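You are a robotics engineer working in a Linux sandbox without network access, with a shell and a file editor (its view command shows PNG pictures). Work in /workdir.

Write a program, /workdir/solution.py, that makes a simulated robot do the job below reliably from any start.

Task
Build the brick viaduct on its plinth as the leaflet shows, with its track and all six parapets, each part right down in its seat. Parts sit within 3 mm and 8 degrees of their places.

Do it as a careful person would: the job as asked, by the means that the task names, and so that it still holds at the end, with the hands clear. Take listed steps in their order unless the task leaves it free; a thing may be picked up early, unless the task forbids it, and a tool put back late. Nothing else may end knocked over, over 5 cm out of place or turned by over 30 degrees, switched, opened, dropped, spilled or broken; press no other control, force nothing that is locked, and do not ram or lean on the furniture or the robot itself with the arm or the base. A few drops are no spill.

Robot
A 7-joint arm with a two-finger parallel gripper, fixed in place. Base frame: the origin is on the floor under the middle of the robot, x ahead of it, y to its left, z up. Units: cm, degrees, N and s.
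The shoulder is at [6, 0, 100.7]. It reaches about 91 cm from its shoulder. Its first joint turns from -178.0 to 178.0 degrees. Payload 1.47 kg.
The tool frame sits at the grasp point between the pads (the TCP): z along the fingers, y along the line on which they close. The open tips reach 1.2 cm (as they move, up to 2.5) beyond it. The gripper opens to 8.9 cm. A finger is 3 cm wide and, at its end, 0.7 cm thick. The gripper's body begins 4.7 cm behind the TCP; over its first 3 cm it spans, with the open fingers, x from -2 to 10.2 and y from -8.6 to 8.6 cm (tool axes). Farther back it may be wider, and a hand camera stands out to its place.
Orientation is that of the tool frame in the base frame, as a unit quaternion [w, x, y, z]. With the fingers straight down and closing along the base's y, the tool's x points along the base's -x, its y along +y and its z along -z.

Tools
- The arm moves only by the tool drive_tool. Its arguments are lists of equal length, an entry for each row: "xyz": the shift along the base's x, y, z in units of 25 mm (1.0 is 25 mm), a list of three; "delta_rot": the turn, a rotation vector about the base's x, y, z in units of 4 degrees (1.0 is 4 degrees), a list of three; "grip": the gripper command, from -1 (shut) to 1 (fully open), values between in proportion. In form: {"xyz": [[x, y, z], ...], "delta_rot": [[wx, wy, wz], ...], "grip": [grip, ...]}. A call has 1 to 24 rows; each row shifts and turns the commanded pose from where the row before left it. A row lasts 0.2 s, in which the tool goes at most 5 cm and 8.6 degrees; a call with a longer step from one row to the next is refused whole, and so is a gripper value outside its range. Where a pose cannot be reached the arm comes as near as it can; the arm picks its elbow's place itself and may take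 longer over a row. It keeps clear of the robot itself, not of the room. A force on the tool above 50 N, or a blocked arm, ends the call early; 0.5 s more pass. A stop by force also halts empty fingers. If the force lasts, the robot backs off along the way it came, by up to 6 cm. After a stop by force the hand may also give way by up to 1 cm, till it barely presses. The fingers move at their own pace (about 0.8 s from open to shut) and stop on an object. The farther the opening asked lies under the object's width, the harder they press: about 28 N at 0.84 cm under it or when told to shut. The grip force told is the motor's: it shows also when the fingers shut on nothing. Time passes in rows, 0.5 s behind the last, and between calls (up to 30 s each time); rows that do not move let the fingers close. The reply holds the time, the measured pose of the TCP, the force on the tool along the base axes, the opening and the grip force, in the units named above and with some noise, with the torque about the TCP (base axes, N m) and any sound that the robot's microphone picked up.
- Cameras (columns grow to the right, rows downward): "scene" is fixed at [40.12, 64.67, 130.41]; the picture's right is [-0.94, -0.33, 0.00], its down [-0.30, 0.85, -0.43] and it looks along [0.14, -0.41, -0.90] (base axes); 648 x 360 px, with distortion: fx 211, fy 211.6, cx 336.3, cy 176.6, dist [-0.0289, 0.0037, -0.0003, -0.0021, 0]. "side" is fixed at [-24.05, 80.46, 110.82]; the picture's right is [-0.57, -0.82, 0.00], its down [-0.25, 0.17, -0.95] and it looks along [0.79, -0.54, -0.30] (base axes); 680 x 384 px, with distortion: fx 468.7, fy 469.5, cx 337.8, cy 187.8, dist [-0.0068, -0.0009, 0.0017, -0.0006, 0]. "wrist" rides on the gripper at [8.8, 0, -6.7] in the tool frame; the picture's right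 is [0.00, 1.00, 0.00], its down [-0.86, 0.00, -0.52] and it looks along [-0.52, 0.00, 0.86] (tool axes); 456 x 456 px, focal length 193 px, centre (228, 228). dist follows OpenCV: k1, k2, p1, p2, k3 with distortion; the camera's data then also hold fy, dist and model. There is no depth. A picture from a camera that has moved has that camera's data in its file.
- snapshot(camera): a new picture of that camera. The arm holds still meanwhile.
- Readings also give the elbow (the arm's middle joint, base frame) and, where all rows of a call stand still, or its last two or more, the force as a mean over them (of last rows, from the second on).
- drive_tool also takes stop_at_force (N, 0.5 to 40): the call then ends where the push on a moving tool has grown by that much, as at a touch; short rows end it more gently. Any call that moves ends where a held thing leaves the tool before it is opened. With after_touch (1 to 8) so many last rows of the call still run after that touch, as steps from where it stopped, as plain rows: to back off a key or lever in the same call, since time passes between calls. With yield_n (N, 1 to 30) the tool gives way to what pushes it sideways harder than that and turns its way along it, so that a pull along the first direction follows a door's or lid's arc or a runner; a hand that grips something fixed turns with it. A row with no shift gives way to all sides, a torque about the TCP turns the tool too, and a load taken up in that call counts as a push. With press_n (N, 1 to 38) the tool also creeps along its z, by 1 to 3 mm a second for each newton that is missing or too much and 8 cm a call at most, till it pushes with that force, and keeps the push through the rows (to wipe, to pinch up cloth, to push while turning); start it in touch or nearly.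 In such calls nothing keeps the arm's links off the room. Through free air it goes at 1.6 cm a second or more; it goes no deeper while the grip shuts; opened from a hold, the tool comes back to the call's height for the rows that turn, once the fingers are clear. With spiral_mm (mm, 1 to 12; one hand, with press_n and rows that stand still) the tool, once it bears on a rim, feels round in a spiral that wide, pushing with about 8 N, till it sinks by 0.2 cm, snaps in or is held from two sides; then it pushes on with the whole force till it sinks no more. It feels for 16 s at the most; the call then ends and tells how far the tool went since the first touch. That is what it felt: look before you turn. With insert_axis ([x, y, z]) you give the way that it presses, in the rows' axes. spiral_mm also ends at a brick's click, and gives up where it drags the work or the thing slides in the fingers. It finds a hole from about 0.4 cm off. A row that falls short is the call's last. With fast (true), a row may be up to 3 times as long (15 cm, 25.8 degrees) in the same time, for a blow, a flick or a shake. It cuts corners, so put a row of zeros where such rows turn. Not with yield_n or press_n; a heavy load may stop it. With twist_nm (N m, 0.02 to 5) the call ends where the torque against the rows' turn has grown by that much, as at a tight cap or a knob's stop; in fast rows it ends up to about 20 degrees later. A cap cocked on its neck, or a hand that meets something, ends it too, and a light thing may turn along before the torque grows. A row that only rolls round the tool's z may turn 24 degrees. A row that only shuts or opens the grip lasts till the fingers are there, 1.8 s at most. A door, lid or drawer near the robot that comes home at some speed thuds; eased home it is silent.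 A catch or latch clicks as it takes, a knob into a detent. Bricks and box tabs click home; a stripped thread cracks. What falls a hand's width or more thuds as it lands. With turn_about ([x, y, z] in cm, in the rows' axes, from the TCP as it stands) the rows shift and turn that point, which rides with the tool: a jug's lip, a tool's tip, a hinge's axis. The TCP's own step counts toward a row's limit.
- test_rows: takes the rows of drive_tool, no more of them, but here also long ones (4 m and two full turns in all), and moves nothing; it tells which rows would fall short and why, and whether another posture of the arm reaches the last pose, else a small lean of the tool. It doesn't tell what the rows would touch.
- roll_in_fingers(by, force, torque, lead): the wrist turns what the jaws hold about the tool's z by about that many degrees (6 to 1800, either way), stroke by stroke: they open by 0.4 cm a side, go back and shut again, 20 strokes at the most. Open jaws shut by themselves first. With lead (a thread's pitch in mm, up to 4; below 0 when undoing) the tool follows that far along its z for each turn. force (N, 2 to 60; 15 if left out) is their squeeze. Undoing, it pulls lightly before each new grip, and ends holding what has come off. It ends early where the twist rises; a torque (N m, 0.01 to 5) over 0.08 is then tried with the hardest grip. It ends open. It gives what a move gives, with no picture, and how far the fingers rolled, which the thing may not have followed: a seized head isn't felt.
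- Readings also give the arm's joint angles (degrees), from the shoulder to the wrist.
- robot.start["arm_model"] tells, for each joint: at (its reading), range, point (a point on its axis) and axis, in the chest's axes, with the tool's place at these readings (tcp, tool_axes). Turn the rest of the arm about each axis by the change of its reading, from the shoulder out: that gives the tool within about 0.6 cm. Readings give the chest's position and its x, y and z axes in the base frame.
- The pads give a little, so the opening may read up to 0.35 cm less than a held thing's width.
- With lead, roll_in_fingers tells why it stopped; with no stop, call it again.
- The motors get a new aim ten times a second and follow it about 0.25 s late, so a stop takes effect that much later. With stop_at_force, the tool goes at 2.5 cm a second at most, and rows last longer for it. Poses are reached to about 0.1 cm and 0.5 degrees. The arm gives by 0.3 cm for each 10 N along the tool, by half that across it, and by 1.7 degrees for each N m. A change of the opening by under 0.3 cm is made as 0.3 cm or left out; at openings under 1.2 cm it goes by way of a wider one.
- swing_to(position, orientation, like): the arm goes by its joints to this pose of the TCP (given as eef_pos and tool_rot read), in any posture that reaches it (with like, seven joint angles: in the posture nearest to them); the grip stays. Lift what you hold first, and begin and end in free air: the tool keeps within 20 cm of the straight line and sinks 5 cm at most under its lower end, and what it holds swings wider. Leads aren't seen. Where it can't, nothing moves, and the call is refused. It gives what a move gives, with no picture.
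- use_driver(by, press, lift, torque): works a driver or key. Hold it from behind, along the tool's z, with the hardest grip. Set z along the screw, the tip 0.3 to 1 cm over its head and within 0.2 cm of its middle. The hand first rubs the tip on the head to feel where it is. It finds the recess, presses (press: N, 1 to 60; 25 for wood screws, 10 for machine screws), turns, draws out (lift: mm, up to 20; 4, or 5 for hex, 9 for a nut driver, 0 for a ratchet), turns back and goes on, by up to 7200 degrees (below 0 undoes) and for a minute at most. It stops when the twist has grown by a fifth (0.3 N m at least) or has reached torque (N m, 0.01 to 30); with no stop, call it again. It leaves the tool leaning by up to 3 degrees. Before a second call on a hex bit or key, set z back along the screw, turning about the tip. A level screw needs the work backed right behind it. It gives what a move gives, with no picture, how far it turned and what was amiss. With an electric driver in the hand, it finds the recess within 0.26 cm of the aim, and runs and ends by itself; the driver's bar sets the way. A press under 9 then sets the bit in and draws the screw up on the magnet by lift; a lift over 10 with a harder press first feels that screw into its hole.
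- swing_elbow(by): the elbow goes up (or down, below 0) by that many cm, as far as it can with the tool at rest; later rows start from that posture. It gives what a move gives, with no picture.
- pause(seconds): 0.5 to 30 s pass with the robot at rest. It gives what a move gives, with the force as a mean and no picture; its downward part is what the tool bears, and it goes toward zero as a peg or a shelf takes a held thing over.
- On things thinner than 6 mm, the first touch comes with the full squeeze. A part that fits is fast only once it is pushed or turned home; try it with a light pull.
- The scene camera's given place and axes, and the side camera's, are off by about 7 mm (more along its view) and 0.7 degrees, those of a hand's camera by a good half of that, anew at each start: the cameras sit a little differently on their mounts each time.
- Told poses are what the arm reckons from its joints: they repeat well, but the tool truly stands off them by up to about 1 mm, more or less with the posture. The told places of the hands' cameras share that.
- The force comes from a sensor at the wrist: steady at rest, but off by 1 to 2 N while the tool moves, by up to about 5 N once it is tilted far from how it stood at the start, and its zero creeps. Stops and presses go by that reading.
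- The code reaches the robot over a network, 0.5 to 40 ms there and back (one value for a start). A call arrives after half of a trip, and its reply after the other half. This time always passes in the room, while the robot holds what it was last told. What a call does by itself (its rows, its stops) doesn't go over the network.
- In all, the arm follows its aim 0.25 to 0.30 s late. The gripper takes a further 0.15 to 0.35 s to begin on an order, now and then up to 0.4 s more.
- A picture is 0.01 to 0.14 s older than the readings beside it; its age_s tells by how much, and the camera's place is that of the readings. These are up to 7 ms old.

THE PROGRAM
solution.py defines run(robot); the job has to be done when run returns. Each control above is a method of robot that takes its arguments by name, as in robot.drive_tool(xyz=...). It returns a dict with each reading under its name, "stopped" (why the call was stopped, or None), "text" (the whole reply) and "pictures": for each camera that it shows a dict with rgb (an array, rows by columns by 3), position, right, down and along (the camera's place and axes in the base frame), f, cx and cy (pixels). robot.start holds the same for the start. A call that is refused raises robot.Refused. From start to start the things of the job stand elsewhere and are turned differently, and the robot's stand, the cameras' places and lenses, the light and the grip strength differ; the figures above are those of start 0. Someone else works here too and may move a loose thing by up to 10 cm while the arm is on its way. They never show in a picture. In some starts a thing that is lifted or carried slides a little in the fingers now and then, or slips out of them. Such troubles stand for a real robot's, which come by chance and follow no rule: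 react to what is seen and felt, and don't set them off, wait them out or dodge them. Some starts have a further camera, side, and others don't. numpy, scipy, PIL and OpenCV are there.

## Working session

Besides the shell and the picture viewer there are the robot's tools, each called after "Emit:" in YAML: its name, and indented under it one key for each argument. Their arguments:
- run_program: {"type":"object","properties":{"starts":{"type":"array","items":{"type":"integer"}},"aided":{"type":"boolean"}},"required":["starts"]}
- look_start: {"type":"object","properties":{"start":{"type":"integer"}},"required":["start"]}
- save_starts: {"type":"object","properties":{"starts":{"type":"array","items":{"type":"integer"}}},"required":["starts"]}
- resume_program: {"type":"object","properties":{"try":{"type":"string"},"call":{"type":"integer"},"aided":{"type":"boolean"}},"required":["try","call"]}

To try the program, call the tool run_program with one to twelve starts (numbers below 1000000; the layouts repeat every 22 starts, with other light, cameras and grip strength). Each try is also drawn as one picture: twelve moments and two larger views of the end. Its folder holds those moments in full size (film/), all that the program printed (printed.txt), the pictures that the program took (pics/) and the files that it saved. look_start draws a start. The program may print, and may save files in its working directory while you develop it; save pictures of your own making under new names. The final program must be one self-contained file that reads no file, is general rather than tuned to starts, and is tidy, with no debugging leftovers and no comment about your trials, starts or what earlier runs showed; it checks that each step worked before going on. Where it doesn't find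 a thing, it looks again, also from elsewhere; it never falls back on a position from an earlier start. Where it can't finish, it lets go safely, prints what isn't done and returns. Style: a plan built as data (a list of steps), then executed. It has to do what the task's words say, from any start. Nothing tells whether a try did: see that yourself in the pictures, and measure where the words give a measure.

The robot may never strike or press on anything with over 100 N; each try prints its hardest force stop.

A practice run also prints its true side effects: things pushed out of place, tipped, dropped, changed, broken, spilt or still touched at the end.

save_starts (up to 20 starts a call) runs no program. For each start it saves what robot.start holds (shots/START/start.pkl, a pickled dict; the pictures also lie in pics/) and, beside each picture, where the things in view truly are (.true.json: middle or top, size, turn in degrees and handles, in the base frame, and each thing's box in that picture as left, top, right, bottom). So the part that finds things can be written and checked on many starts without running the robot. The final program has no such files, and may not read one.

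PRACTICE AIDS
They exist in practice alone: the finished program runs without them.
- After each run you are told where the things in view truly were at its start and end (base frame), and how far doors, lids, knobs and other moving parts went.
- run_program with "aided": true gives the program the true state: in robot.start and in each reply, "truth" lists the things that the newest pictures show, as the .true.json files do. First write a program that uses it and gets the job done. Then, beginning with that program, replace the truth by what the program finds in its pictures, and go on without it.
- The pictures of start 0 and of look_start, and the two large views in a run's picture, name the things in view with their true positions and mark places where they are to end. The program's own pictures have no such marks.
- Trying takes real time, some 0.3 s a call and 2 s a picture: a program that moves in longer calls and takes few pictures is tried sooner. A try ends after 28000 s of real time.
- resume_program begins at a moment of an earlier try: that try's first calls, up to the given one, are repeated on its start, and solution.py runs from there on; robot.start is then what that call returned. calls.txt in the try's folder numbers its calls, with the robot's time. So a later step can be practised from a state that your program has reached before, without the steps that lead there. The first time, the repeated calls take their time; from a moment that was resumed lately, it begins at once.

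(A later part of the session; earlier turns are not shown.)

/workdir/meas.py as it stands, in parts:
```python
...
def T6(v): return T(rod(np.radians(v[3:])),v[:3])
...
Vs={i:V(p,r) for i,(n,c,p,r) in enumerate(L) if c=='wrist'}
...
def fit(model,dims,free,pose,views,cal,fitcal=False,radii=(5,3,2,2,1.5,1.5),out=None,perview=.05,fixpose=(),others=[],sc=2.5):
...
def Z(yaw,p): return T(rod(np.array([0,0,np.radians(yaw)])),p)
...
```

View /workdir/v/a.png

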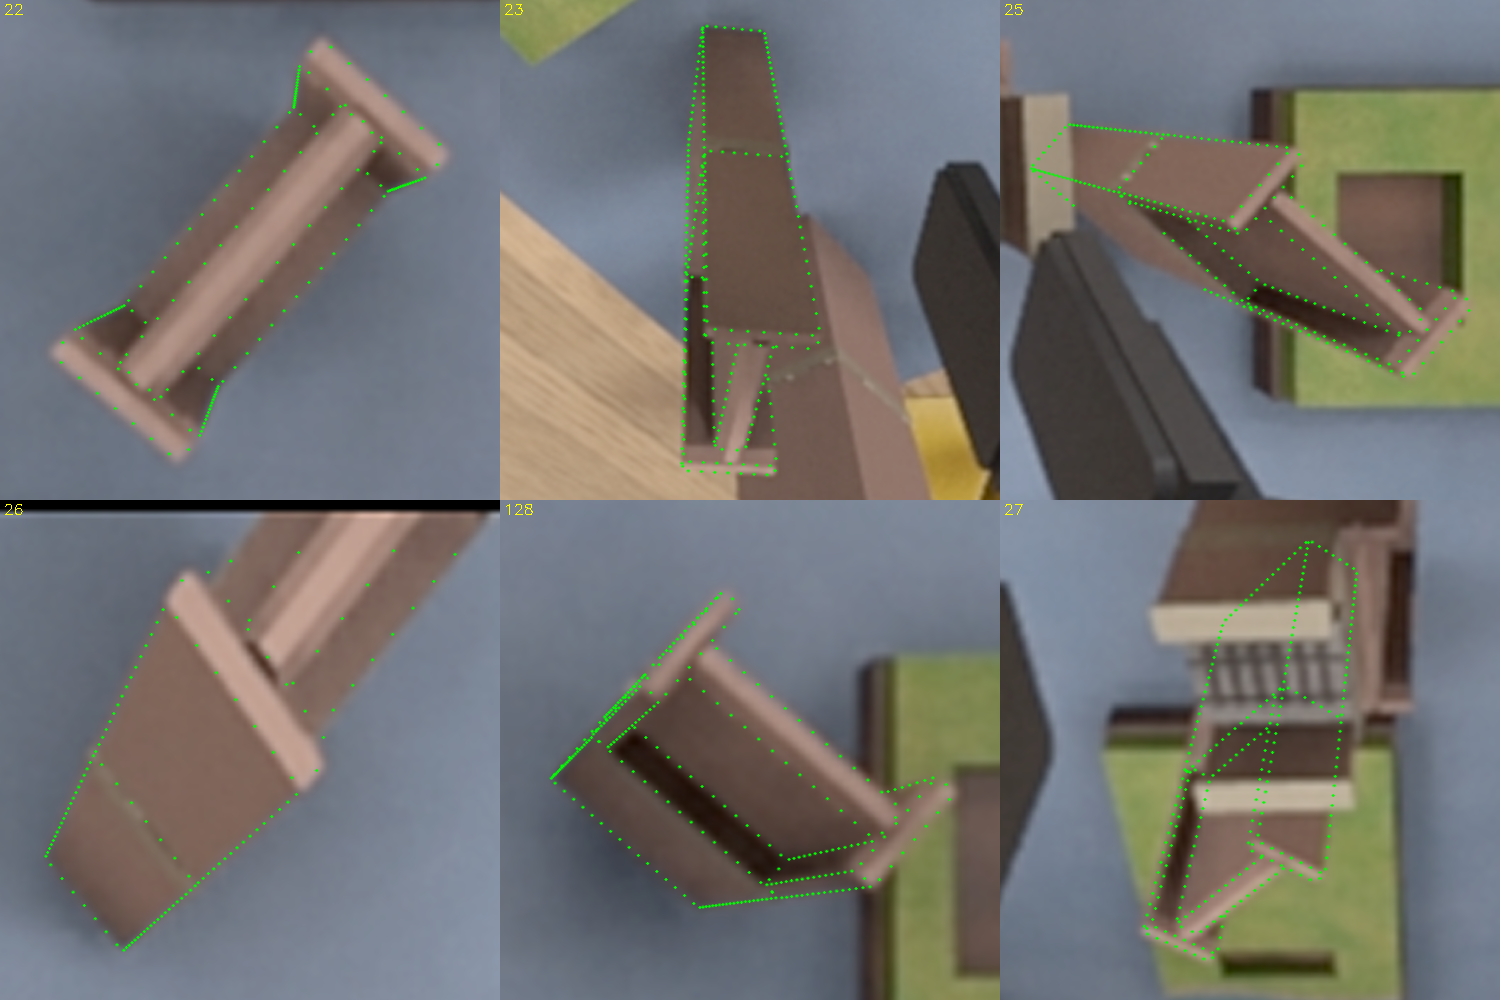

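View /workdir/v/b.png

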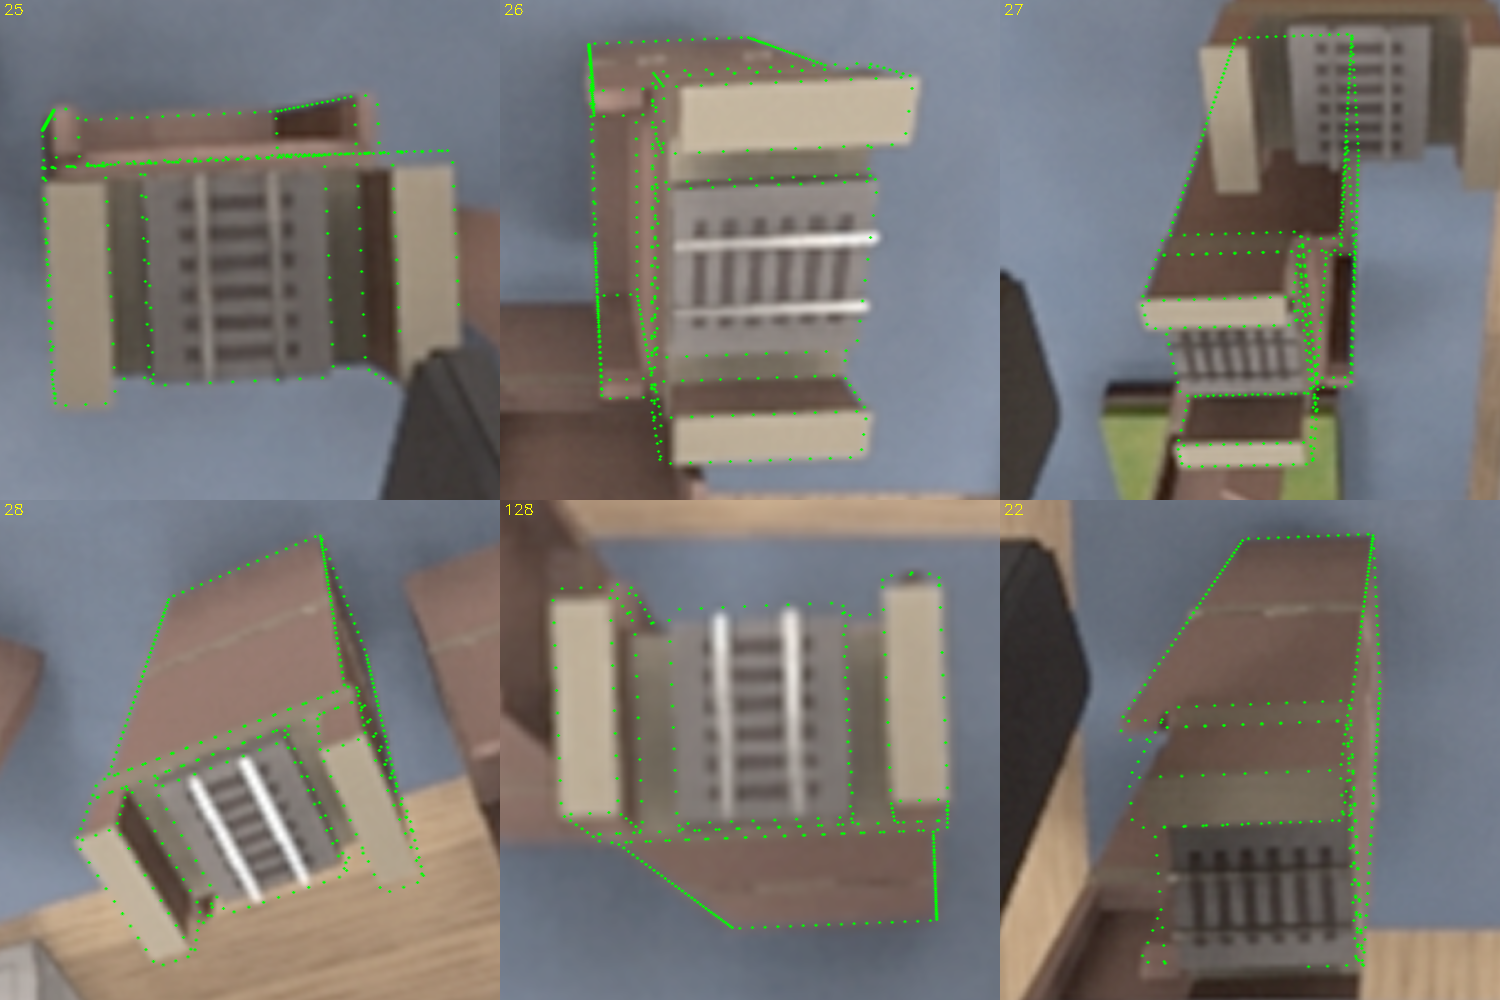

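```bash
cd /workdir; cat > m3.py <<'E'
from meas import *
cal=np.r_[0.269,0.113,-0.402,-0.085,-0.008,0.162,0]
def deck(L,W,z0,zc,H,c,si,so,sl,zs):
    r=[(-L,L,-W,W,z0,zs),(-L,L,-c,c,zs-.01,zc)]
    for s in(1,-1):
        f=lambda a,b:(min(s*a,s*b),max(s*a,s*b))
        r+=[(-L,L,*f(c,si),zs,H),(-L,L,*f(so,W),zs,H),(-L,-sl,*f(si,so),zs,H),(sl,L,*f(si,so),zs,H)]
    return r
d=dict(L=4.45,W=2.8,z0=.4,zc=.85,H=1.2,c=1.3,si=1.95,so=2.55,sl=4.0,zs=.8)
fit(deck,d,list(d),Z(0,[40.5,22.45,75.2]),[11,12,13,23,22,26,24,128],cal,radii=(3,2,1.5,1.5),out='v/a.png',fixpose=(2,3,4),perview=.03)
def track(L,W,z0,H,ri,ro,Hr): return [(-L,L,-W,W,z0,H),(-L,L,ri,ro,H,Hr,2),(-L,L,-ro,-ri,H,Hr,2)]
d=dict(L=6.75,W=1.25,z0=.7,H=1.3,ri=.42,ro=.55,Hr=1.5)
fit(track,d,list(d),Z(-90,[39,-8.05,75.2]),[8,9,10,118,4,123],cal,radii=(3,2,1.5,1.5),out='v/b.png',fixpose=(2,3,4),perview=.03)
def para(L,W,z0,H): return [(-L,L,-W,W,z0,H)]
d=dict(L=4.4,W=.3,z0=.7,H=2.0)
fit(para,d,list(d),Z(-90,[41.5,-36.95,75.2]),[16,18,19,20,121,15],cal,radii=(3,2,1.5,1.5),fixpose=(2,3,4),perview=.03)
def rack(L,W,H,sx,sl,sw): return [(-L,-sx-sl,-W,W,0,H),(-sx+sl,L,-W,W,0,H),(-sx-sl,-sx+sl,-W,-sw,0,H),(-sx-sl,-sx+sl,sw,W,0,H)]
d=dict(L=10.8,W=.8,H=.7,sx=5.9,sl=4,sw=.3)
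fit(rack,d,list(d),Z(-90,[45.5,-31.05,75.2]),[16,18,20,121,15,118],cal,radii=(3,2,1.5,1.5),fixpose=(2,3,4),perview=.03,out='v/c.png')
def bp(i,uv,z):
    v=Vs[i];C=v.told@T6(cal[:6]);r=C[:3,:3]@np.r_[(np.array(uv)-227.5)/v.f,1]; return (C[:3,3]+r*(z-C[2,3])/r[2]).round(2)
print('board',bp(121,((1387-775)/1.7,489/1.7),75.2),bp(131,((1350-775)/1.7,(840-646)/1.7),75.2),bp(128,(246/1.7,(1233-646)/1.7),75.2),bp(25,(275/1.6,(900-512)/1.6),75.2))
print('table edge',bp(121,((900-775)/1.7,556/1.7),74),'leaflet',bp(131,((1062-775)/1.7,(817-646)/1.7),74.3),bp(128,(505/1.7,(875-646)/1.7),74.3),bp(128,(500/1.7,(676-646)/1.7),74))
print('stands',bp(9,(228,100),75.9),bp(10,((952-730)/1.6,305/1.6),75.9),bp(10,((1215-730)/1.6,305/1.6),75.9),bp(7,(294/1.6,127/1.6),75.9),bp(7,(412/1.6,158/1.6),75.9))
E
python3 m3.py | grep -v ^dv
```

```text
dims {'L': 4.484, 'W': 2.839, 'z0': 0.382, 'zc': 0.881, 'H': 1.159, 'c': 1.289, 'si': 2.028, 'so': 2.554, 'sl': 4.021, 'zs': 0.747}
pose [40.448 22.53  75.2  ] [0.   0.   0.73] cal [ 0.269  0.113 -0.402 -0.085 -0.008  0.162  0.   ]
dims {'L': 6.702, 'W': 1.266, 'z0': 0.764, 'H': 1.25, 'ri': 0.421, 'ro': 0.581, 'Hr': 1.446}
pose [38.95  -8.066 75.2  ] [  0.     0.   -89.99] cal [ 0.269  0.113 -0.402 -0.085 -0.008  0.162 -0.   ]
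dims {'L': 4.379, 'W': 0.292, 'z0': 0.804, 'H': 2.007}
pose [ 41.494 -36.995  75.2  ] [  0.     0.   -90.03] cal [ 0.269  0.113 -0.402 -0.085 -0.008  0.162 -0.   ]
dims {'L': 10.82, 'W': 0.821, 'H': 0.732, 'sx': 5.875, 'sl': 3.996, 'sw': 0.248}
pose [ 45.492 -31.073  75.2  ] [ -0.     0.   -89.98] cal [ 0.269  0.113 -0.402 -0.085 -0.008  0.162  0.   ]
board [ 33.97 -42.59  75.2 ] [ 65.87 -42.6   75.2 ] [34.15 43.21 75.2 ] [57.52 43.16 75.2 ]
table edge [ 29.57 -14.15  74.  ] leaflet [ 68.03 -22.67  74.3 ] [67.82 18.73 74.3 ] [87.16 19.07 74.  ]
stands [48.32 -8.45 75.9 ] [40.61 -4.22 75.9 ] [ 40.55 -12.02  75.9 ] [40.8  -4.45 75.9 ] [37.19 -3.66 75.9 ]
```

View /workdir/v/a.png

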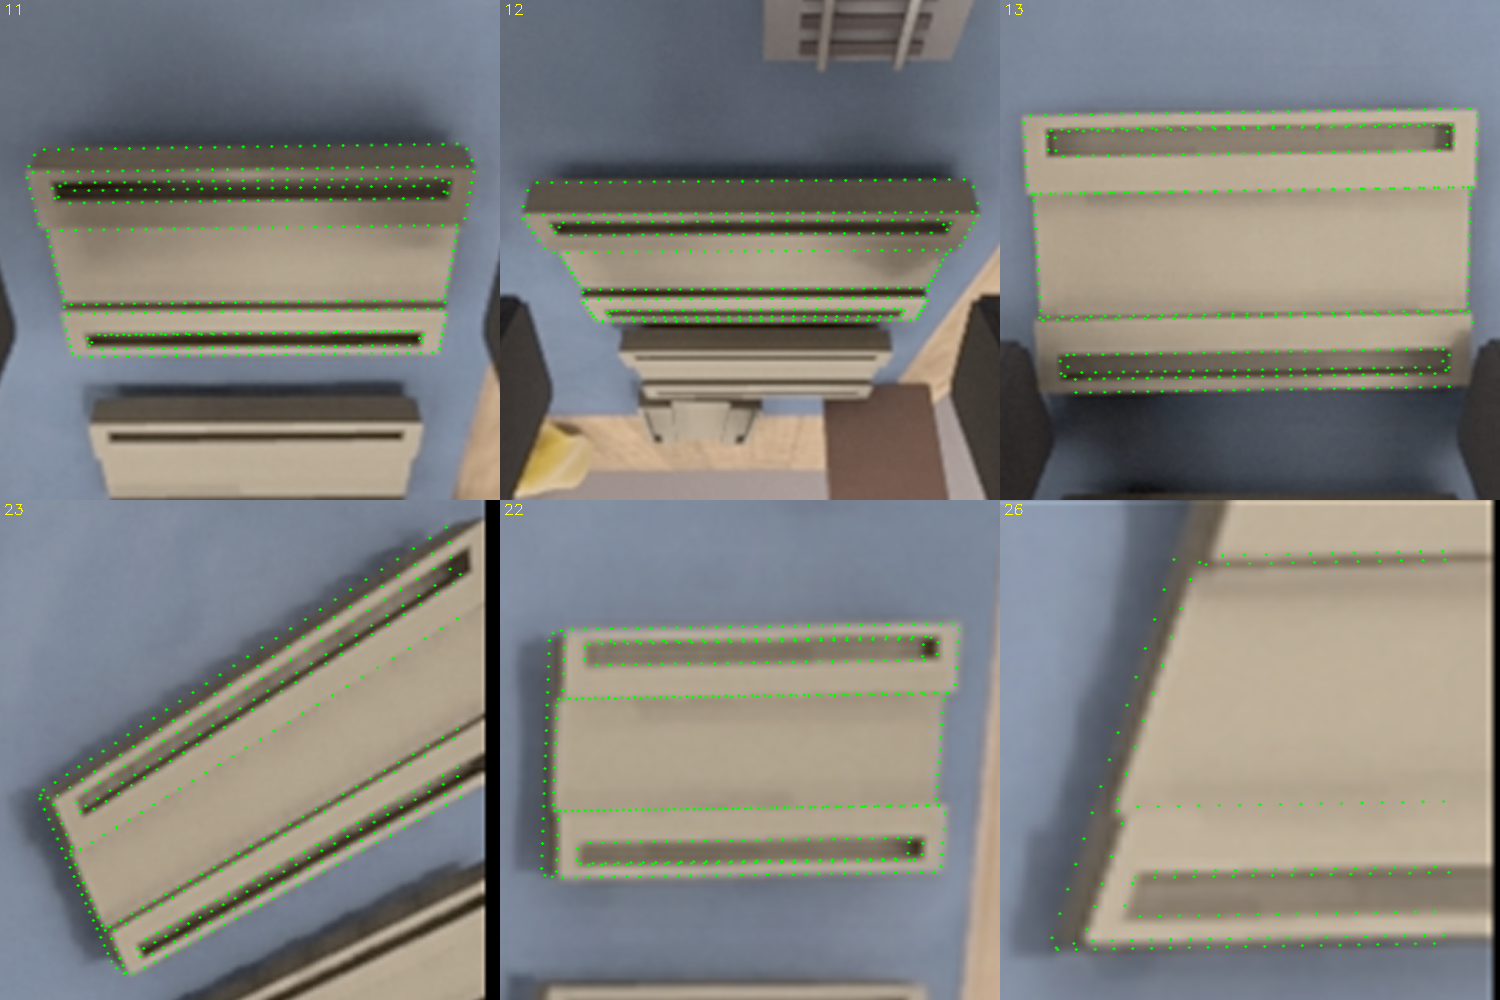

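```bash
cd /workdir; ls; cat kin.py; cat tr.py; cat big.py; cat solution.py | head -80
```

```text
__pycache__
big.py
kin.py
m
m1.py
m2.py
m3.py
meas.py
pics
runs
shots
solution.py
start0
tr.py
v
import numpy as np
from scipy.spatial.transform import Rotation as Rot
CAM_P=np.array([8.74,0,-6.7]); CAM_R=np.array([[0,1,0],[-.8557,0,-.5174],[-.5174,0,.8557]]).T
def quat(R):
    q=Rot.from_matrix(R).as_quat(); return [q[3],q[0],q[1],q[2]]
def mat(q): return Rot.from_quat([q[1],q[2],q[3],q[0]]).as_matrix()
def rod(w):
    t=np.sqrt(w@w)
    if t<1e-12: return np.eye(3)
    x,y,z=w/t; K=np.array([[0,-z,y],[z,0,-x],[-y,x,0]])
    return np.eye(3)+np.sin(t)*K+(1-np.cos(t))*K@K
def look(target,along,downhint,dist):
    a=np.array(along,float); a/=np.linalg.norm(a)
    d=np.array(downhint,float); d-=a*(d@a); d/=np.linalg.norm(d)
    Rc=np.column_stack([np.cross(d,a),d,a])
    R=Rc@CAM_R.T
    return np.array(target)-a*dist-R@CAM_P,R
class Arm:
    def __init__(s,st):
        m=st['arm_model']; s.at=np.array(m['at']); s.rng=np.array(m['range'])
        c=np.array(st['chest position'])
        s.pt=np.array(m['point'])+c; s.ax=np.array(m['axis']); s.tcp=np.array(m['tcp'])+c; s.R=np.array(m['tool_axes']).T
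    def fk(s,q):
        R=np.eye(3);t=np.zeros(3);P=[];A=[]
        for i in range(7):
            P.append(R@s.pt[i]+t);A.append(R@s.ax[i])
            Ri=rod(s.ax[i]*np.radians(q[i]-s.at[i])); t=R@(s.pt[i]-Ri@s.pt[i])+t; R=R@Ri
        return R@s.tcp+t,R@s.R,np.array(P),np.array(A)
    def ik(s,p,R,q0,it=80):
        q=np.array(q0,float)
        for k in range(it):
            pp,RR,P,A=s.fk(q)
            e=np.r_[p-pp,Rot.from_matrix(R@RR.T).as_rotvec()*30]
            if np.abs(e).max()<.02: return q,True
            J=np.vstack([np.cross(A,pp-P).T,A.T*30])
            d=np.degrees(J.T@np.linalg.solve(J@J.T+4*np.eye(6),e)); d*=min(1,15/np.abs(d).max())
            q=np.clip(q+d,s.rng[:,0]+3,s.rng[:,1]-3)
        return q,False
    def best(s,p,R):
        az=np.degrees(np.arctan2(p[1],p[0]-6));out=[]
        for j7 in (0,-120,120,-170,170):
            q,ok=s.ik(p,R,[az,10,0,90,0,80,j7])
            if ok: out.append((abs(q[2])+abs(q[4])+.1*abs(q[6]),q))
        return min(out,key=lambda a:a[0])[1] if out else None
import json,glob,sys
def truth(s):
    out={}
    for f in glob.glob(f'shots/{s}/pics/*.true.json'):
        for t in json.load(open(f))['things']:
            out[(t['name'],tuple(t['centre']))]=t
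    return [out[k] for k in sorted(out)]
if __name__=='__main__':
    for s in sys.argv[1:]:
        print('--',s,[f.split('_')[-1] for f in glob.glob(f'shots/{s}/pics/*.png')])
        for t in truth(s):
            print('  ',t['name'],t['centre'],t['size'],t['yaw'],t['tilt'],t['foot_top_z'],{k:v for k,v in t.items() if k not in('name','centre','size','yaw','tilt','foot_top_z','box')} or '')
import cv2,sys,numpy as np
# big.py out scale cols file[:x0,y0,x1,y1] ...
out,sc,cols=sys.argv[1],float(sys.argv[2]),int(sys.argv[3])
import glob,os
if os.path.exists(out): os.remove(out)
ims=[]
for a in sys.argv[4:]:
    f,*c=a.split(':'); f=sorted(glob.glob(f))[0]; im=cv2.imread(f)
    if c:
        x0,y0,x1,y1=map(int,c[0].split(',')); im=im[y0:y1,x0:x1]
    im=cv2.resize(im,None,fx=sc,fy=sc,interpolation=cv2.INTER_CUBIC if sc>=1 else cv2.INTER_AREA)
    cv2.putText(im,f.split('/')[-1][:-4],(3,12),0,.45,(0,255,255),1)
    ims.append(im)
H=max(i.shape[0] for i in ims);W=max(i.shape[1] for i in ims)
ims=[cv2.copyMakeBorder(i,0,H-i.shape[0],0,W-i.shape[1],0) for i in ims]
while len(ims)%cols: ims.append(ims[0]*0)
cv2.imwrite(out,np.vstack([np.hstack(ims[i:i+cols]) for i in range(0,len(ims),cols)]))
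import sys,pickle; sys.path.insert(0,'/workdir')
from kin import *
import time
def pose(tcp,camaz,tilt=0):
    # camaz: horizontal direction of tool x; tilt>0 raises the camera side
    a=np.radians(camaz); x=np.array([np.cos(a),np.sin(a),0]); z=np.array([0,0,-1.]); y=np.cross(z,x)
    R=np.column_stack([x,y,z])@rod(np.array([0,np.radians(tilt),0]))
    return np.array(tcp,float),R
def campose(cam,camaz,tilt=0):
    p,R=pose([0,0,0],camaz,tilt); return np.array(cam)-R@CAM_P,R
def run(robot):
    st=robot.start; arm=Arm(st); log=[]
    cur=[st]
    def line(p):
        p0=np.array(cur[0]['eef_pos']); n=int(max(1,np.ceil(np.linalg.norm(p-p0)/4.5)))
        cur[0]=robot.drive_tool(xyz=[list((p-p0)/n/2.5)]*n,delta_rot=[[0,0,0]]*n,grip=[1]*n)
    def go(name,p,R,cams=('wrist',),hz=98):
        c=np.array(cur[0]['eef_pos'])
        if c[2]<hz-1: line(np.r_[c[:2],hz])
        h=np.r_[p[:2],max(hz,p[2])]
        q=arm.best(h,R)
        if q is None or arm.best(p,R) is None: print(name,'no ik',p); return
        t=time.time(); q0=np.array(cur[0]['joint angles']); t0=cur[0]['t']
        try: cur[0]=robot.swing_to(position=list(h),orientation=quat(R),like=list(q))
        except robot.Refused as e: print(name,'REF',p,e); return
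        dt=cur[0]['t']-t0;t=time.time()-t
        if h[2]>p[2]: line(p)
        print(name,p.round(1),q.round(0),cur[0]['eef_pos'],cur[0]['joint angles'],cur[0]['stopped'],'dq',np.abs(q-q0).max().round(),round(dt,1),round(t,1))
        for c in cams:
            r=robot.snapshot(camera=c); log.append((name,c,r['pictures'][c],{k:v for k,v in cur[0].items() if k!='pictures'}))
    go('cal',*campose([55,0,100],0,31))
    go('cal',*campose([52,10,97],90,0))
    go('cal',*campose([52,-10,97],-90,0))
    go('cal',*campose([44,8,95],140,10))
    go('cal',*campose([44,-8,95],-140,10))
    go('cal',*campose([52,-5,92],-90,31))
    go('cal',*campose([56,0,93],0,0))
    go('track',*campose([39,-3,87],-90,0))
    go('track',*campose([39,-17,87],-90,0))
    go('track',*campose([48,-8,86],0,0))
    go('track',*campose([47,-8,82],0,-25))
    go('deck',*campose([40.5,12,86],-90,0))
    go('deck',*campose([40.5,11,81.5],-90,-25))
    go('deck',*campose([40.5,21,87],-90,25))
    go('arch',*campose([52,-27,92],-90,31))
    go('arch',*campose([46,-33,88],-140,0))
    go('arch',*campose([47,-25,88],180-45,0))
    go('para',*campose([53,-46,87],-45,25))
    go('para',*campose([49,-38,86],0,0))
    go('para',*campose([40,-47,86],-90,0))
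    go('para',*campose([40,-48,82],-90,-25))
    go('para',*campose([43,-27,87],-90,25))
    go('pier',*campose([56,23,99],-90,25))
    go('pier',*campose([50,13,92],-125,0))
    go('pier',*campose([46,35,94],0,0))
    go('abut',*campose([60,36,101],0,31))
    go('abut',*campose([61,29,100],-90,0))
    go('abut',*campose([61,47,100],90,0))
    go('abut',*campose([50,36,100],160,0))
    for az in (0,45,90,-45,-90,135):
        go('hand',*pose([42,30,104],az,0),cams=('scene','side'))
    pickle.dump(log,open('log.pkl','wb'))
```

```bash
cd /workdir; cat meas.py; python3 tr.py 0 14
```

```text
import pickle,cv2,numpy as np,itertools
from kin import *
from scipy.optimize import least_squares
L=pickle.load(open('runs/006_start14/log.pkl','rb'))
def T(R=np.eye(3),p=(0,0,0)):
    M=np.eye(4);M[:3,:3]=R;M[:3,3]=p;return M
def T6(v): return T(rod(np.radians(v[3:])),v[:3])
def ap(M,P): return P@M[:3,:3].T+M[:3,3]
inv=np.linalg.inv
MOUNT=T(CAM_R,[8.72,0,-6.75])
class V:
    def __init__(s,p,r):
        s.rgb=p['rgb']; s.f=p['f']
        R=Rot.from_matrix(np.column_stack([p['right'],p['down'],p['along']])).as_matrix()
        s.told=T(R,p['position']); s.img=np.sqrt(cv2.GaussianBlur(s.rgb.astype(np.float32),(0,0),.6)+8)
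        m=np.zeros((456,456),np.uint8)
        pl=np.array([[126,260],[146,260],[156,298],[125,355],[100,375],[0,375],[0,360],[50,325],[85,325]])
        cv2.fillPoly(m,[pl,np.array([[456-x-6,y] for x,y in pl])],1); m[368:]=1
        s.mask=cv2.dilate(m,np.ones((9,9)))
Vs={i:V(p,r) for i,(n,c,p,r) in enumerate(L) if c=='wrist'}
def proj(C,f,P):
    Q=ap(inv(C),P); return Q[:,:2]/Q[:,2:]*f+227.5,Q[:,2]
def inside(B,P): return ((P[:,None]>B[None,:,0])&(P[:,None]<B[None,:,1])).all(2)
def topo(B,mats,step=.3):
    out=[]
    for b in range(len(B)):
        for a in range(3):
            n=max(1,int(round((B[b,1,a]-B[b,0,a])/step)))
            for c in itertools.product((0,1),(0,1)):
                for t in (np.arange(n)+.5)/n:
                    w=list(c); w.insert(a,t); out.append([b,a]+w)
    o=np.array(out); b=o[:,0].astype(int); a=o[:,1].astype(int); w=o[:,2:]
    P=B[b,0]+(B[b,1]-B[b,0])*w
    I=np.eye(3); e1=I[(a+1)%3]; e2=I[(a+2)%3]; occ=[];off=np.zeros_like(P)
    for s1,s2 in((1,1),(1,-1),(-1,-1),(-1,1)):
        d=s1*e1+s2*e2; ins=inside(B,P+.004*d); m=np.where(ins.any(1),np.array(mats)[ins.argmax(1)],0); occ.append(m); off+=d*(m==0)[:,None]
    occ=np.array(occ).T; n=(occ>0).sum(1)
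    two=(n==2)&(np.where(occ>0,occ,99).min(1)!=occ.max(1))
    k=(n==1)|(n==3)|two
    off/=np.linalg.norm(off,axis=1,keepdims=True)+1e-9
    return b[k],a[k],w[k],off[k]
def blocked(B,P,c):
    d=c-P; d=np.where(np.abs(d)<1e-9,1e-9,d)
    t0=(B[None,:,0]-P[:,None])/d[:,None]; t1=(B[None,:,1]-P[:,None])/d[:,None]
    lo=np.minimum(t0,t1).max(2); hi=np.maximum(t0,t1).min(2)
    return ((hi>np.maximum(lo,0))&(lo<1)).any(1)
def search(v,uv,n,r):
    s=np.arange(-r-1,r+1.01,.5); t=np.c_[-n[:,1],n[:,0]]; pr=0
    for k in(-1.5,0,1.5):
        X=(uv[:,None]+s[None,:,None]*n[:,None]+k*t[:,None]).astype(np.float32)
        pr=pr+cv2.remap(v.img,X[...,0],X[...,1],cv2.INTER_CUBIC)/3
    g=np.linalg.norm(pr[:,2:]-pr[:,:-2],axis=2); s=s[1:-1]
    pk=(g[:,1:-1]>=g[:,2:])&(g[:,1:-1]>g[:,:-2])
    sc=np.where(pk,np.minimum(g[:,1:-1],.8)*np.exp(-.5*(s[1:-1]/(r*.6))**2),0); j=sc.argmax(1)+1; i=np.arange(len(g))
    a,b,c=g[i,j-1],g[i,j],g[i,j+1]
    return s[j]+.25*(a-c)/np.minimum(a-2*b+c,-1e-6),np.where(sc.max(1)>0,b,0)
def fit(model,dims,free,pose,views,cal,fitcal=False,radii=(5,3,2,2,1.5,1.5),out=None,perview=.05,fixpose=(),others=[],sc=2.5):
    dims=dict(dims); pose=pose.copy(); cal=np.array(cal,float); dv={i:np.zeros(6) for i in views}
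    def boxes(d):
        r=model(**d); return np.array([[b[0:6:2],b[1:6:2]] for b in r],float),[b[6] if len(b)>6 else 1 for b in r]
    for r in radii:
        B,m=boxes(dims); b,a,w,off=topo(B,m); P=B[b,0]+(B[b,1]-B[b,0])*w; D=np.eye(3)[a]; obs={}
        for i in views:
            v=Vs[i]; C=T(p=dv[i][:3])@v.told@T6(cal[:6])@T6(np.r_[0,0,0,dv[i][3:]]); Cl=inv(pose)@C; f=v.f*(1+cal[6]/100)
            uv,z=proj(Cl,f,P); ok=(z>1)&(uv>6).all(1)&(uv<449).all(1)&~blocked(B,P+off*.01,Cl[:3,3])&(ap(pose,P)[:,2]>73.9)
            for Bo,To in others: ok&=~blocked(Bo,ap(inv(To)@pose,P+off*.01),(inv(To)@C)[:3,3])
            k=np.flatnonzero(ok); k=k[v.mask[uv[k,1].astype(int),uv[k,0].astype(int)]==0]
            if len(k)<3: continue
            t=proj(Cl,f,P[k]+D[k]*.01)[0]-uv[k]; t/=np.linalg.norm(t,axis=1,keepdims=True); n=np.c_[-t[:,1],t[:,0]]
            d,g=search(v,uv[k],n,r); good=g>.12
            obs[i]=(k[good],n[good],(uv[k]+n*d[:,None])[good],np.minimum(g[good]/.5,1),uv[k])
        x0=np.r_[np.zeros(6),[dims[k] for k in free],cal,np.concatenate([dv[i] for i in views])]; nf=len(free); d0=x0[6:6+nf].copy()
        def res(x):
            B,_=boxes({**dims,**dict(zip(free,x[6:6+nf]))}); P=ap(T(p=x[:3])@pose@T6(np.r_[0,0,0,x[3:6]]),B[b,0]+(B[b,1]-B[b,0])*w); c=x[6+nf:13+nf]; R=[]
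            for j,i in enumerate(views):
                e=x[13+nf+6*j:19+nf+6*j]
                if i in obs:
                    k,n,q,wt,_=obs[i]; C=T(p=e[:3])@Vs[i].told@T6(c[:6])@T6(np.r_[0,0,0,e[3:]])
                    rr=((proj(C,Vs[i].f*(1+c[6]/100),P[k])[0]-q)*n).sum(1); s=r/3
                    R.append(wt*np.sign(rr)*s*np.sqrt(np.log1p((rr/s)**2))*.3)
                R.append(e/np.r_[[perview]*3,[perview*1.5]*3]*.3)
            R.append((c-cal)*np.r_[[.1 if fitcal else 1e3]*6,1e3]); R.append((x[6:6+nf]-d0)*.5); R.append(x[list(fixpose)]*1e3); R.append(x[:6]*.01)
            return np.concatenate(R)
        x=least_squares(res,x0,max_nfev=8,method='trf',x_scale='jac').x
        pose=T(p=x[:3])@pose@T6(np.r_[0,0,0,x[3:6]]); dims.update(zip(free,x[6:6+nf])); cal=x[6+nf:13+nf]
        for j,i in enumerate(views): dv[i]=x[13+nf+6*j:19+nf+6*j]
    print('dims',{k:round(float(dims[k]),3) for k in free}); print('pose',pose[:3,3].round(3),Rot.from_matrix(pose[:3,:3]).as_euler('xyz',True).round(2),'cal',cal.round(3))
    print('dv',{i:dv[i].round(2).tolist() for i in views})
    if out:
        ims=[]
        for i in obs:
            uv=obs[i][4]; c=(uv.min(0)+uv.max(0))/2; h=max(np.ptp(uv,axis=0).max()/2+8,20); s=500/(2*h)
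            M=np.array([[s,0,250-s*c[0]],[0,s,250-s*c[1]]]); im=cv2.warpAffine(np.uint8(255*(Vs[i].rgb[...,::-1]/255.)**.7),M,(500,500),flags=cv2.INTER_CUBIC)
            for q in uv: cv2.circle(im,tuple(np.int32((M@np.r_[q,1])*16)),14,(0,255,0),-1,cv2.LINE_AA,4)
            cv2.putText(im,str(i),(3,14),0,.5,(0,255,255)); ims.append(im)
        ims=ims[:6]
        while len(ims)%3: ims.append(ims[0]*0)
        cv2.imwrite(out,np.vstack([np.hstack(ims[j:j+3]) for j in range(0,len(ims),3)]))
    return dims,pose,cal
def Z(yaw,p): return T(rod(np.array([0,0,np.radians(yaw)])),p)
def plinth(L,W,H,L0,W0,H0,ax,aw,ay,px,pw,py):
    r=[(-L0,L0,-W0,W0,0,H0,2)]
    xs=[-L,-ax-aw,-ax+aw,-px-pw,-px+pw,px-pw,px+pw,ax-aw,ax+aw,L]
    for i in range(9):
        if i%2==0: r.append((xs[i],xs[i+1],-W,W,H0,H))
        else:
            y=ay if i in(1,7) else py
            r+=[(xs[i],xs[i+1],-W,-y,H0,H),(xs[i],xs[i+1],y,W,H0,H)]
    return r
import json
Vs.update({100+i:V({**json.load(open(f'runs/005_start14/pics/{i:03d}_wrist.json')),'rgb':cv2.imread(f'runs/005_start14/pics/{i:03d}_wrist.png')[...,::-1]},None) for i in (21,28,31,18,26,23,16,2)})
-- 0 ['scene.png', 'wrist.png', 'side.png']
   deck slab [19.3, 53.0, 75.7] [8.9, 5.6, 1.2] 26.0 22 [73.6, 77.9] 
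   deck slab [26.0, 43.9, 75.8] [8.9, 5.6, 1.2] -98.0 0 [75.2, 76.4] 
   deck slab [33.9, 37.5, 75.8] [8.9, 5.6, 1.2] 45.0 0 [75.2, 76.4] 
   parapet wall [65.5, 1.7, 76.4] [8.8, 0.6, 1.7] -45.0 0 [75.5, 77.2] 
   parapet wall [68.3, 4.5, 76.4] [8.8, 0.6, 1.7] -45.0 0 [75.5, 77.2] 
   parapet wall [79.4, 19.2, 76.0] [8.8, 0.6, 1.7] -153.0 0 [75.2, 76.9] 
   parapet wall [82.1, -9.0, 74.8] [8.8, 0.6, 1.7] -130.0 0 [74.0, 75.7] 
   viaduct abutment [33.4, 64.2, 81.6] [4.0, 5.2, 12.9] 90.0 0 [75.2, 88.1] 
   viaduct abutment [40.8, 48.3, 81.6] [4.0, 5.2, 12.9] 165.0 0 [75.2, 88.1] 
   viaduct arch [80.3, 8.1, 77.6] [8.3, 4.0, 4.8] -45.0 0 [75.2, 80.0] 
   viaduct arch [84.1, 12.9, 77.6] [8.3, 4.0, 4.8] 141.0 0 [75.2, 80.0] 
   viaduct arch [88.8, -0.1, 77.0] [8.3, 4.0, 4.8] -167.0 9 [74.0, 80.0] 
   viaduct pier [33.5, 51.1, 80.6] [2.0, 4.9, 10.9] 60.0 0 [75.2, 86.1] 
   viaduct pier [45.8, 53.6, 80.6] [2.0, 4.9, 10.9] -92.0 0 [75.2, 86.1] 
   viaduct track [42.4, 26.9, 76.3] [13.5, 2.5, 0.8] -45.0 0 [75.9, 76.7] 
   viaduct track [54.4, 14.8, 76.3] [13.5, 2.5, 0.8] -45.0 0 [75.9, 76.7] 
-- 14 ['scene.png', 'wrist.png', 'side.png']
   deck slab [40.5, 22.5, 75.8] [8.9, 5.6, 1.2] 0.0 0 [75.2, 76.4] 
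   deck slab [40.5, 31.0, 75.8] [8.9, 5.6, 1.2] 0.0 0 [75.2, 76.4] 
   deck slab [43.5, 40.5, 75.8] [8.9, 5.6, 1.2] 84.0 0 [75.2, 76.4] 
   parapet wall [37.5, -36.9, 76.4] [8.8, 0.6, 1.7] -90.0 0 [75.5, 77.2] 
   parapet wall [37.5, -25.1, 76.4] [8.8, 0.6, 1.7] -90.0 0 [75.5, 77.2] 
   parapet wall [41.5, -36.9, 76.4] [8.8, 0.6, 1.7] -90.0 0 [75.5, 77.2] 
   parapet wall [41.5, -25.1, 76.4] [8.8, 0.6, 1.7] -90.0 0 [75.5, 77.2] 
   viaduct abutment [58.6, 32.8, 81.6] [4.0, 5.2, 12.9] 2.0 0 [75.2, 88.1] 
   viaduct abutment [61.0, 39.0, 81.6] [4.0, 5.2, 12.9] -90.0 0 [75.2, 88.1] 
   viaduct arch [52.8, -26.0, 77.6] [8.3, 4.0, 4.8] 130.0 0 [75.2, 80.0] 
   viaduct arch [61.0, -36.5, 77.6] [8.3, 4.0, 4.8] -90.0 0 [75.2, 80.0] 
   viaduct arch [61.0, -25.0, 77.6] [8.3, 4.0, 4.8] -90.0 0 [75.2, 80.0] 
   viaduct pier [35.0, 37.3, 80.6] [2.0, 4.9, 10.9] 92.0 0 [75.2, 86.1] 
   viaduct pier [56.1, 23.5, 80.6] [2.0, 4.9, 10.9] -41.0 0 [75.2, 86.1] 
   viaduct track [39.0, -8.0, 76.3] [13.5, 2.5, 0.8] -90.0 0 [75.9, 76.7] 
   viaduct track [39.0, 9.0, 76.3] [13.5, 2.5, 0.8] -90.0 0 [75.9, 76.7] 
```

View /workdir/start0/pics/000_scene.png

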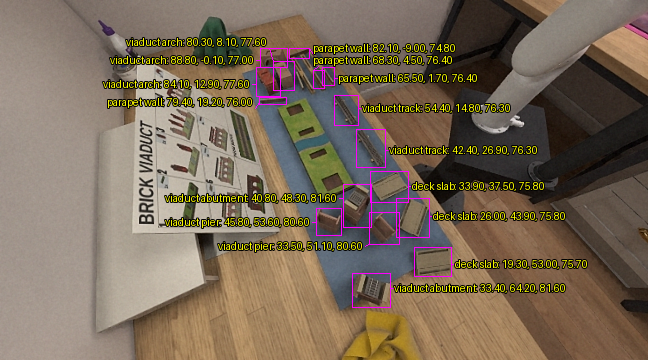

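```bash
cd /workdir; ls m v runs runs/*/ | head -150; cat m3.py
```

```text
m:
00calwr.png
01calwr.png
02calwr.png
03calwr.png
04calwr.png
05calwr.png
06calwr.png
07trackwr.png
08trackwr.png
09trackwr.png
10trackwr.png
11deckwr.png
12deckwr.png
13deckwr.png
14archwr.png
15archwr.png
16archwr.png
17parawr.png
18parawr.png
19parawr.png
20parawr.png
21parawr.png
22pierwr.png
23pierwr.png
24pierwr.png
25abutwr.png
26abutwr.png
27abutwr.png
28abutwr.png
29handsc.png
30handsi.png
31handsc.png
32handsi.png
33handsc.png
34handsi.png
35handsc.png
36handsi.png
37handsc.png
38handsi.png
39handsc.png
40handsi.png

runs:
002_start1
004_start0
005_start14
006_start14

runs/002_start1/:
pics

runs/004_start0/:
calls.txt
film
film.png
pics
printed.txt
solution.py

runs/005_start14/:
calls.txt
film
film.png
pics
printed.txt
solution.py

runs/006_start14/:
calls.txt
film
film.png
log.pkl
pics
printed.txt
solution.py

v:
a.png
b.png
c.png
sc0.png
sc1.png
sc2.png
sc3.png
from meas import *
cal=np.r_[0.269,0.113,-0.402,-0.085,-0.008,0.162,0]
def deck(L,W,z0,zc,H,c,si,so,sl,zs):
    r=[(-L,L,-W,W,z0,zs),(-L,L,-c,c,zs-.01,zc)]
    for s in(1,-1):
        f=lambda a,b:(min(s*a,s*b),max(s*a,s*b))
        r+=[(-L,L,*f(c,si),zs,H),(-L,L,*f(so,W),zs,H),(-L,-sl,*f(si,so),zs,H),(sl,L,*f(si,so),zs,H)]
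    return r
d=dict(L=4.45,W=2.8,z0=.4,zc=.85,H=1.2,c=1.3,si=1.95,so=2.55,sl=4.0,zs=.8)
fit(deck,d,list(d),Z(0,[40.5,22.45,75.2]),[11,12,13,23,22,26,24,128],cal,radii=(3,2,1.5,1.5),out='v/a.png',fixpose=(2,3,4),perview=.03)
def track(L,W,z0,H,ri,ro,Hr): return [(-L,L,-W,W,z0,H),(-L,L,ri,ro,H,Hr,2),(-L,L,-ro,-ri,H,Hr,2)]
d=dict(L=6.75,W=1.25,z0=.7,H=1.3,ri=.42,ro=.55,Hr=1.5)
fit(track,d,list(d),Z(-90,[39,-8.05,75.2]),[8,9,10,118,4,123],cal,radii=(3,2,1.5,1.5),out='v/b.png',fixpose=(2,3,4),perview=.03)
def para(L,W,z0,H): return [(-L,L,-W,W,z0,H)]
d=dict(L=4.4,W=.3,z0=.7,H=2.0)
fit(para,d,list(d),Z(-90,[41.5,-36.95,75.2]),[16,18,19,20,121,15],cal,radii=(3,2,1.5,1.5),fixpose=(2,3,4),perview=.03)
def rack(L,W,H,sx,sl,sw): return [(-L,-sx-sl,-W,W,0,H),(-sx+sl,L,-W,W,0,H),(-sx-sl,-sx+sl,-W,-sw,0,H),(-sx-sl,-sx+sl,sw,W,0,H)]
d=dict(L=10.8,W=.8,H=.7,sx=5.9,sl=4,sw=.3)
fit(rack,d,list(d),Z(-90,[45.5,-31.05,75.2]),[16,18,20,121,15,118],cal,radii=(3,2,1.5,1.5),fixpose=(2,3,4),perview=.03,out='v/c.png')
def bp(i,uv,z):
    v=Vs[i];C=v.told@T6(cal[:6]);r=C[:3,:3]@np.r_[(np.array(uv)-227.5)/v.f,1]; return (C[:3,3]+r*(z-C[2,3])/r[2]).round(2)
print('board',bp(121,((1387-775)/1.7,489/1.7),75.2),bp(131,((1350-775)/1.7,(840-646)/1.7),75.2),bp(128,(246/1.7,(1233-646)/1.7),75.2),bp(25,(275/1.6,(900-512)/1.6),75.2))
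print('table edge',bp(121,((900-775)/1.7,556/1.7),74),'leaflet',bp(131,((1062-775)/1.7,(817-646)/1.7),74.3),bp(128,(505/1.7,(875-646)/1.7),74.3),bp(128,(500/1.7,(676-646)/1.7),74))
print('stands',bp(9,(228,100),75.9),bp(10,((952-730)/1.6,305/1.6),75.9),bp(10,((1215-730)/1.6,305/1.6),75.9),bp(7,(294/1.6,127/1.6),75.9),bp(7,(412/1.6,158/1.6),75.9))
```

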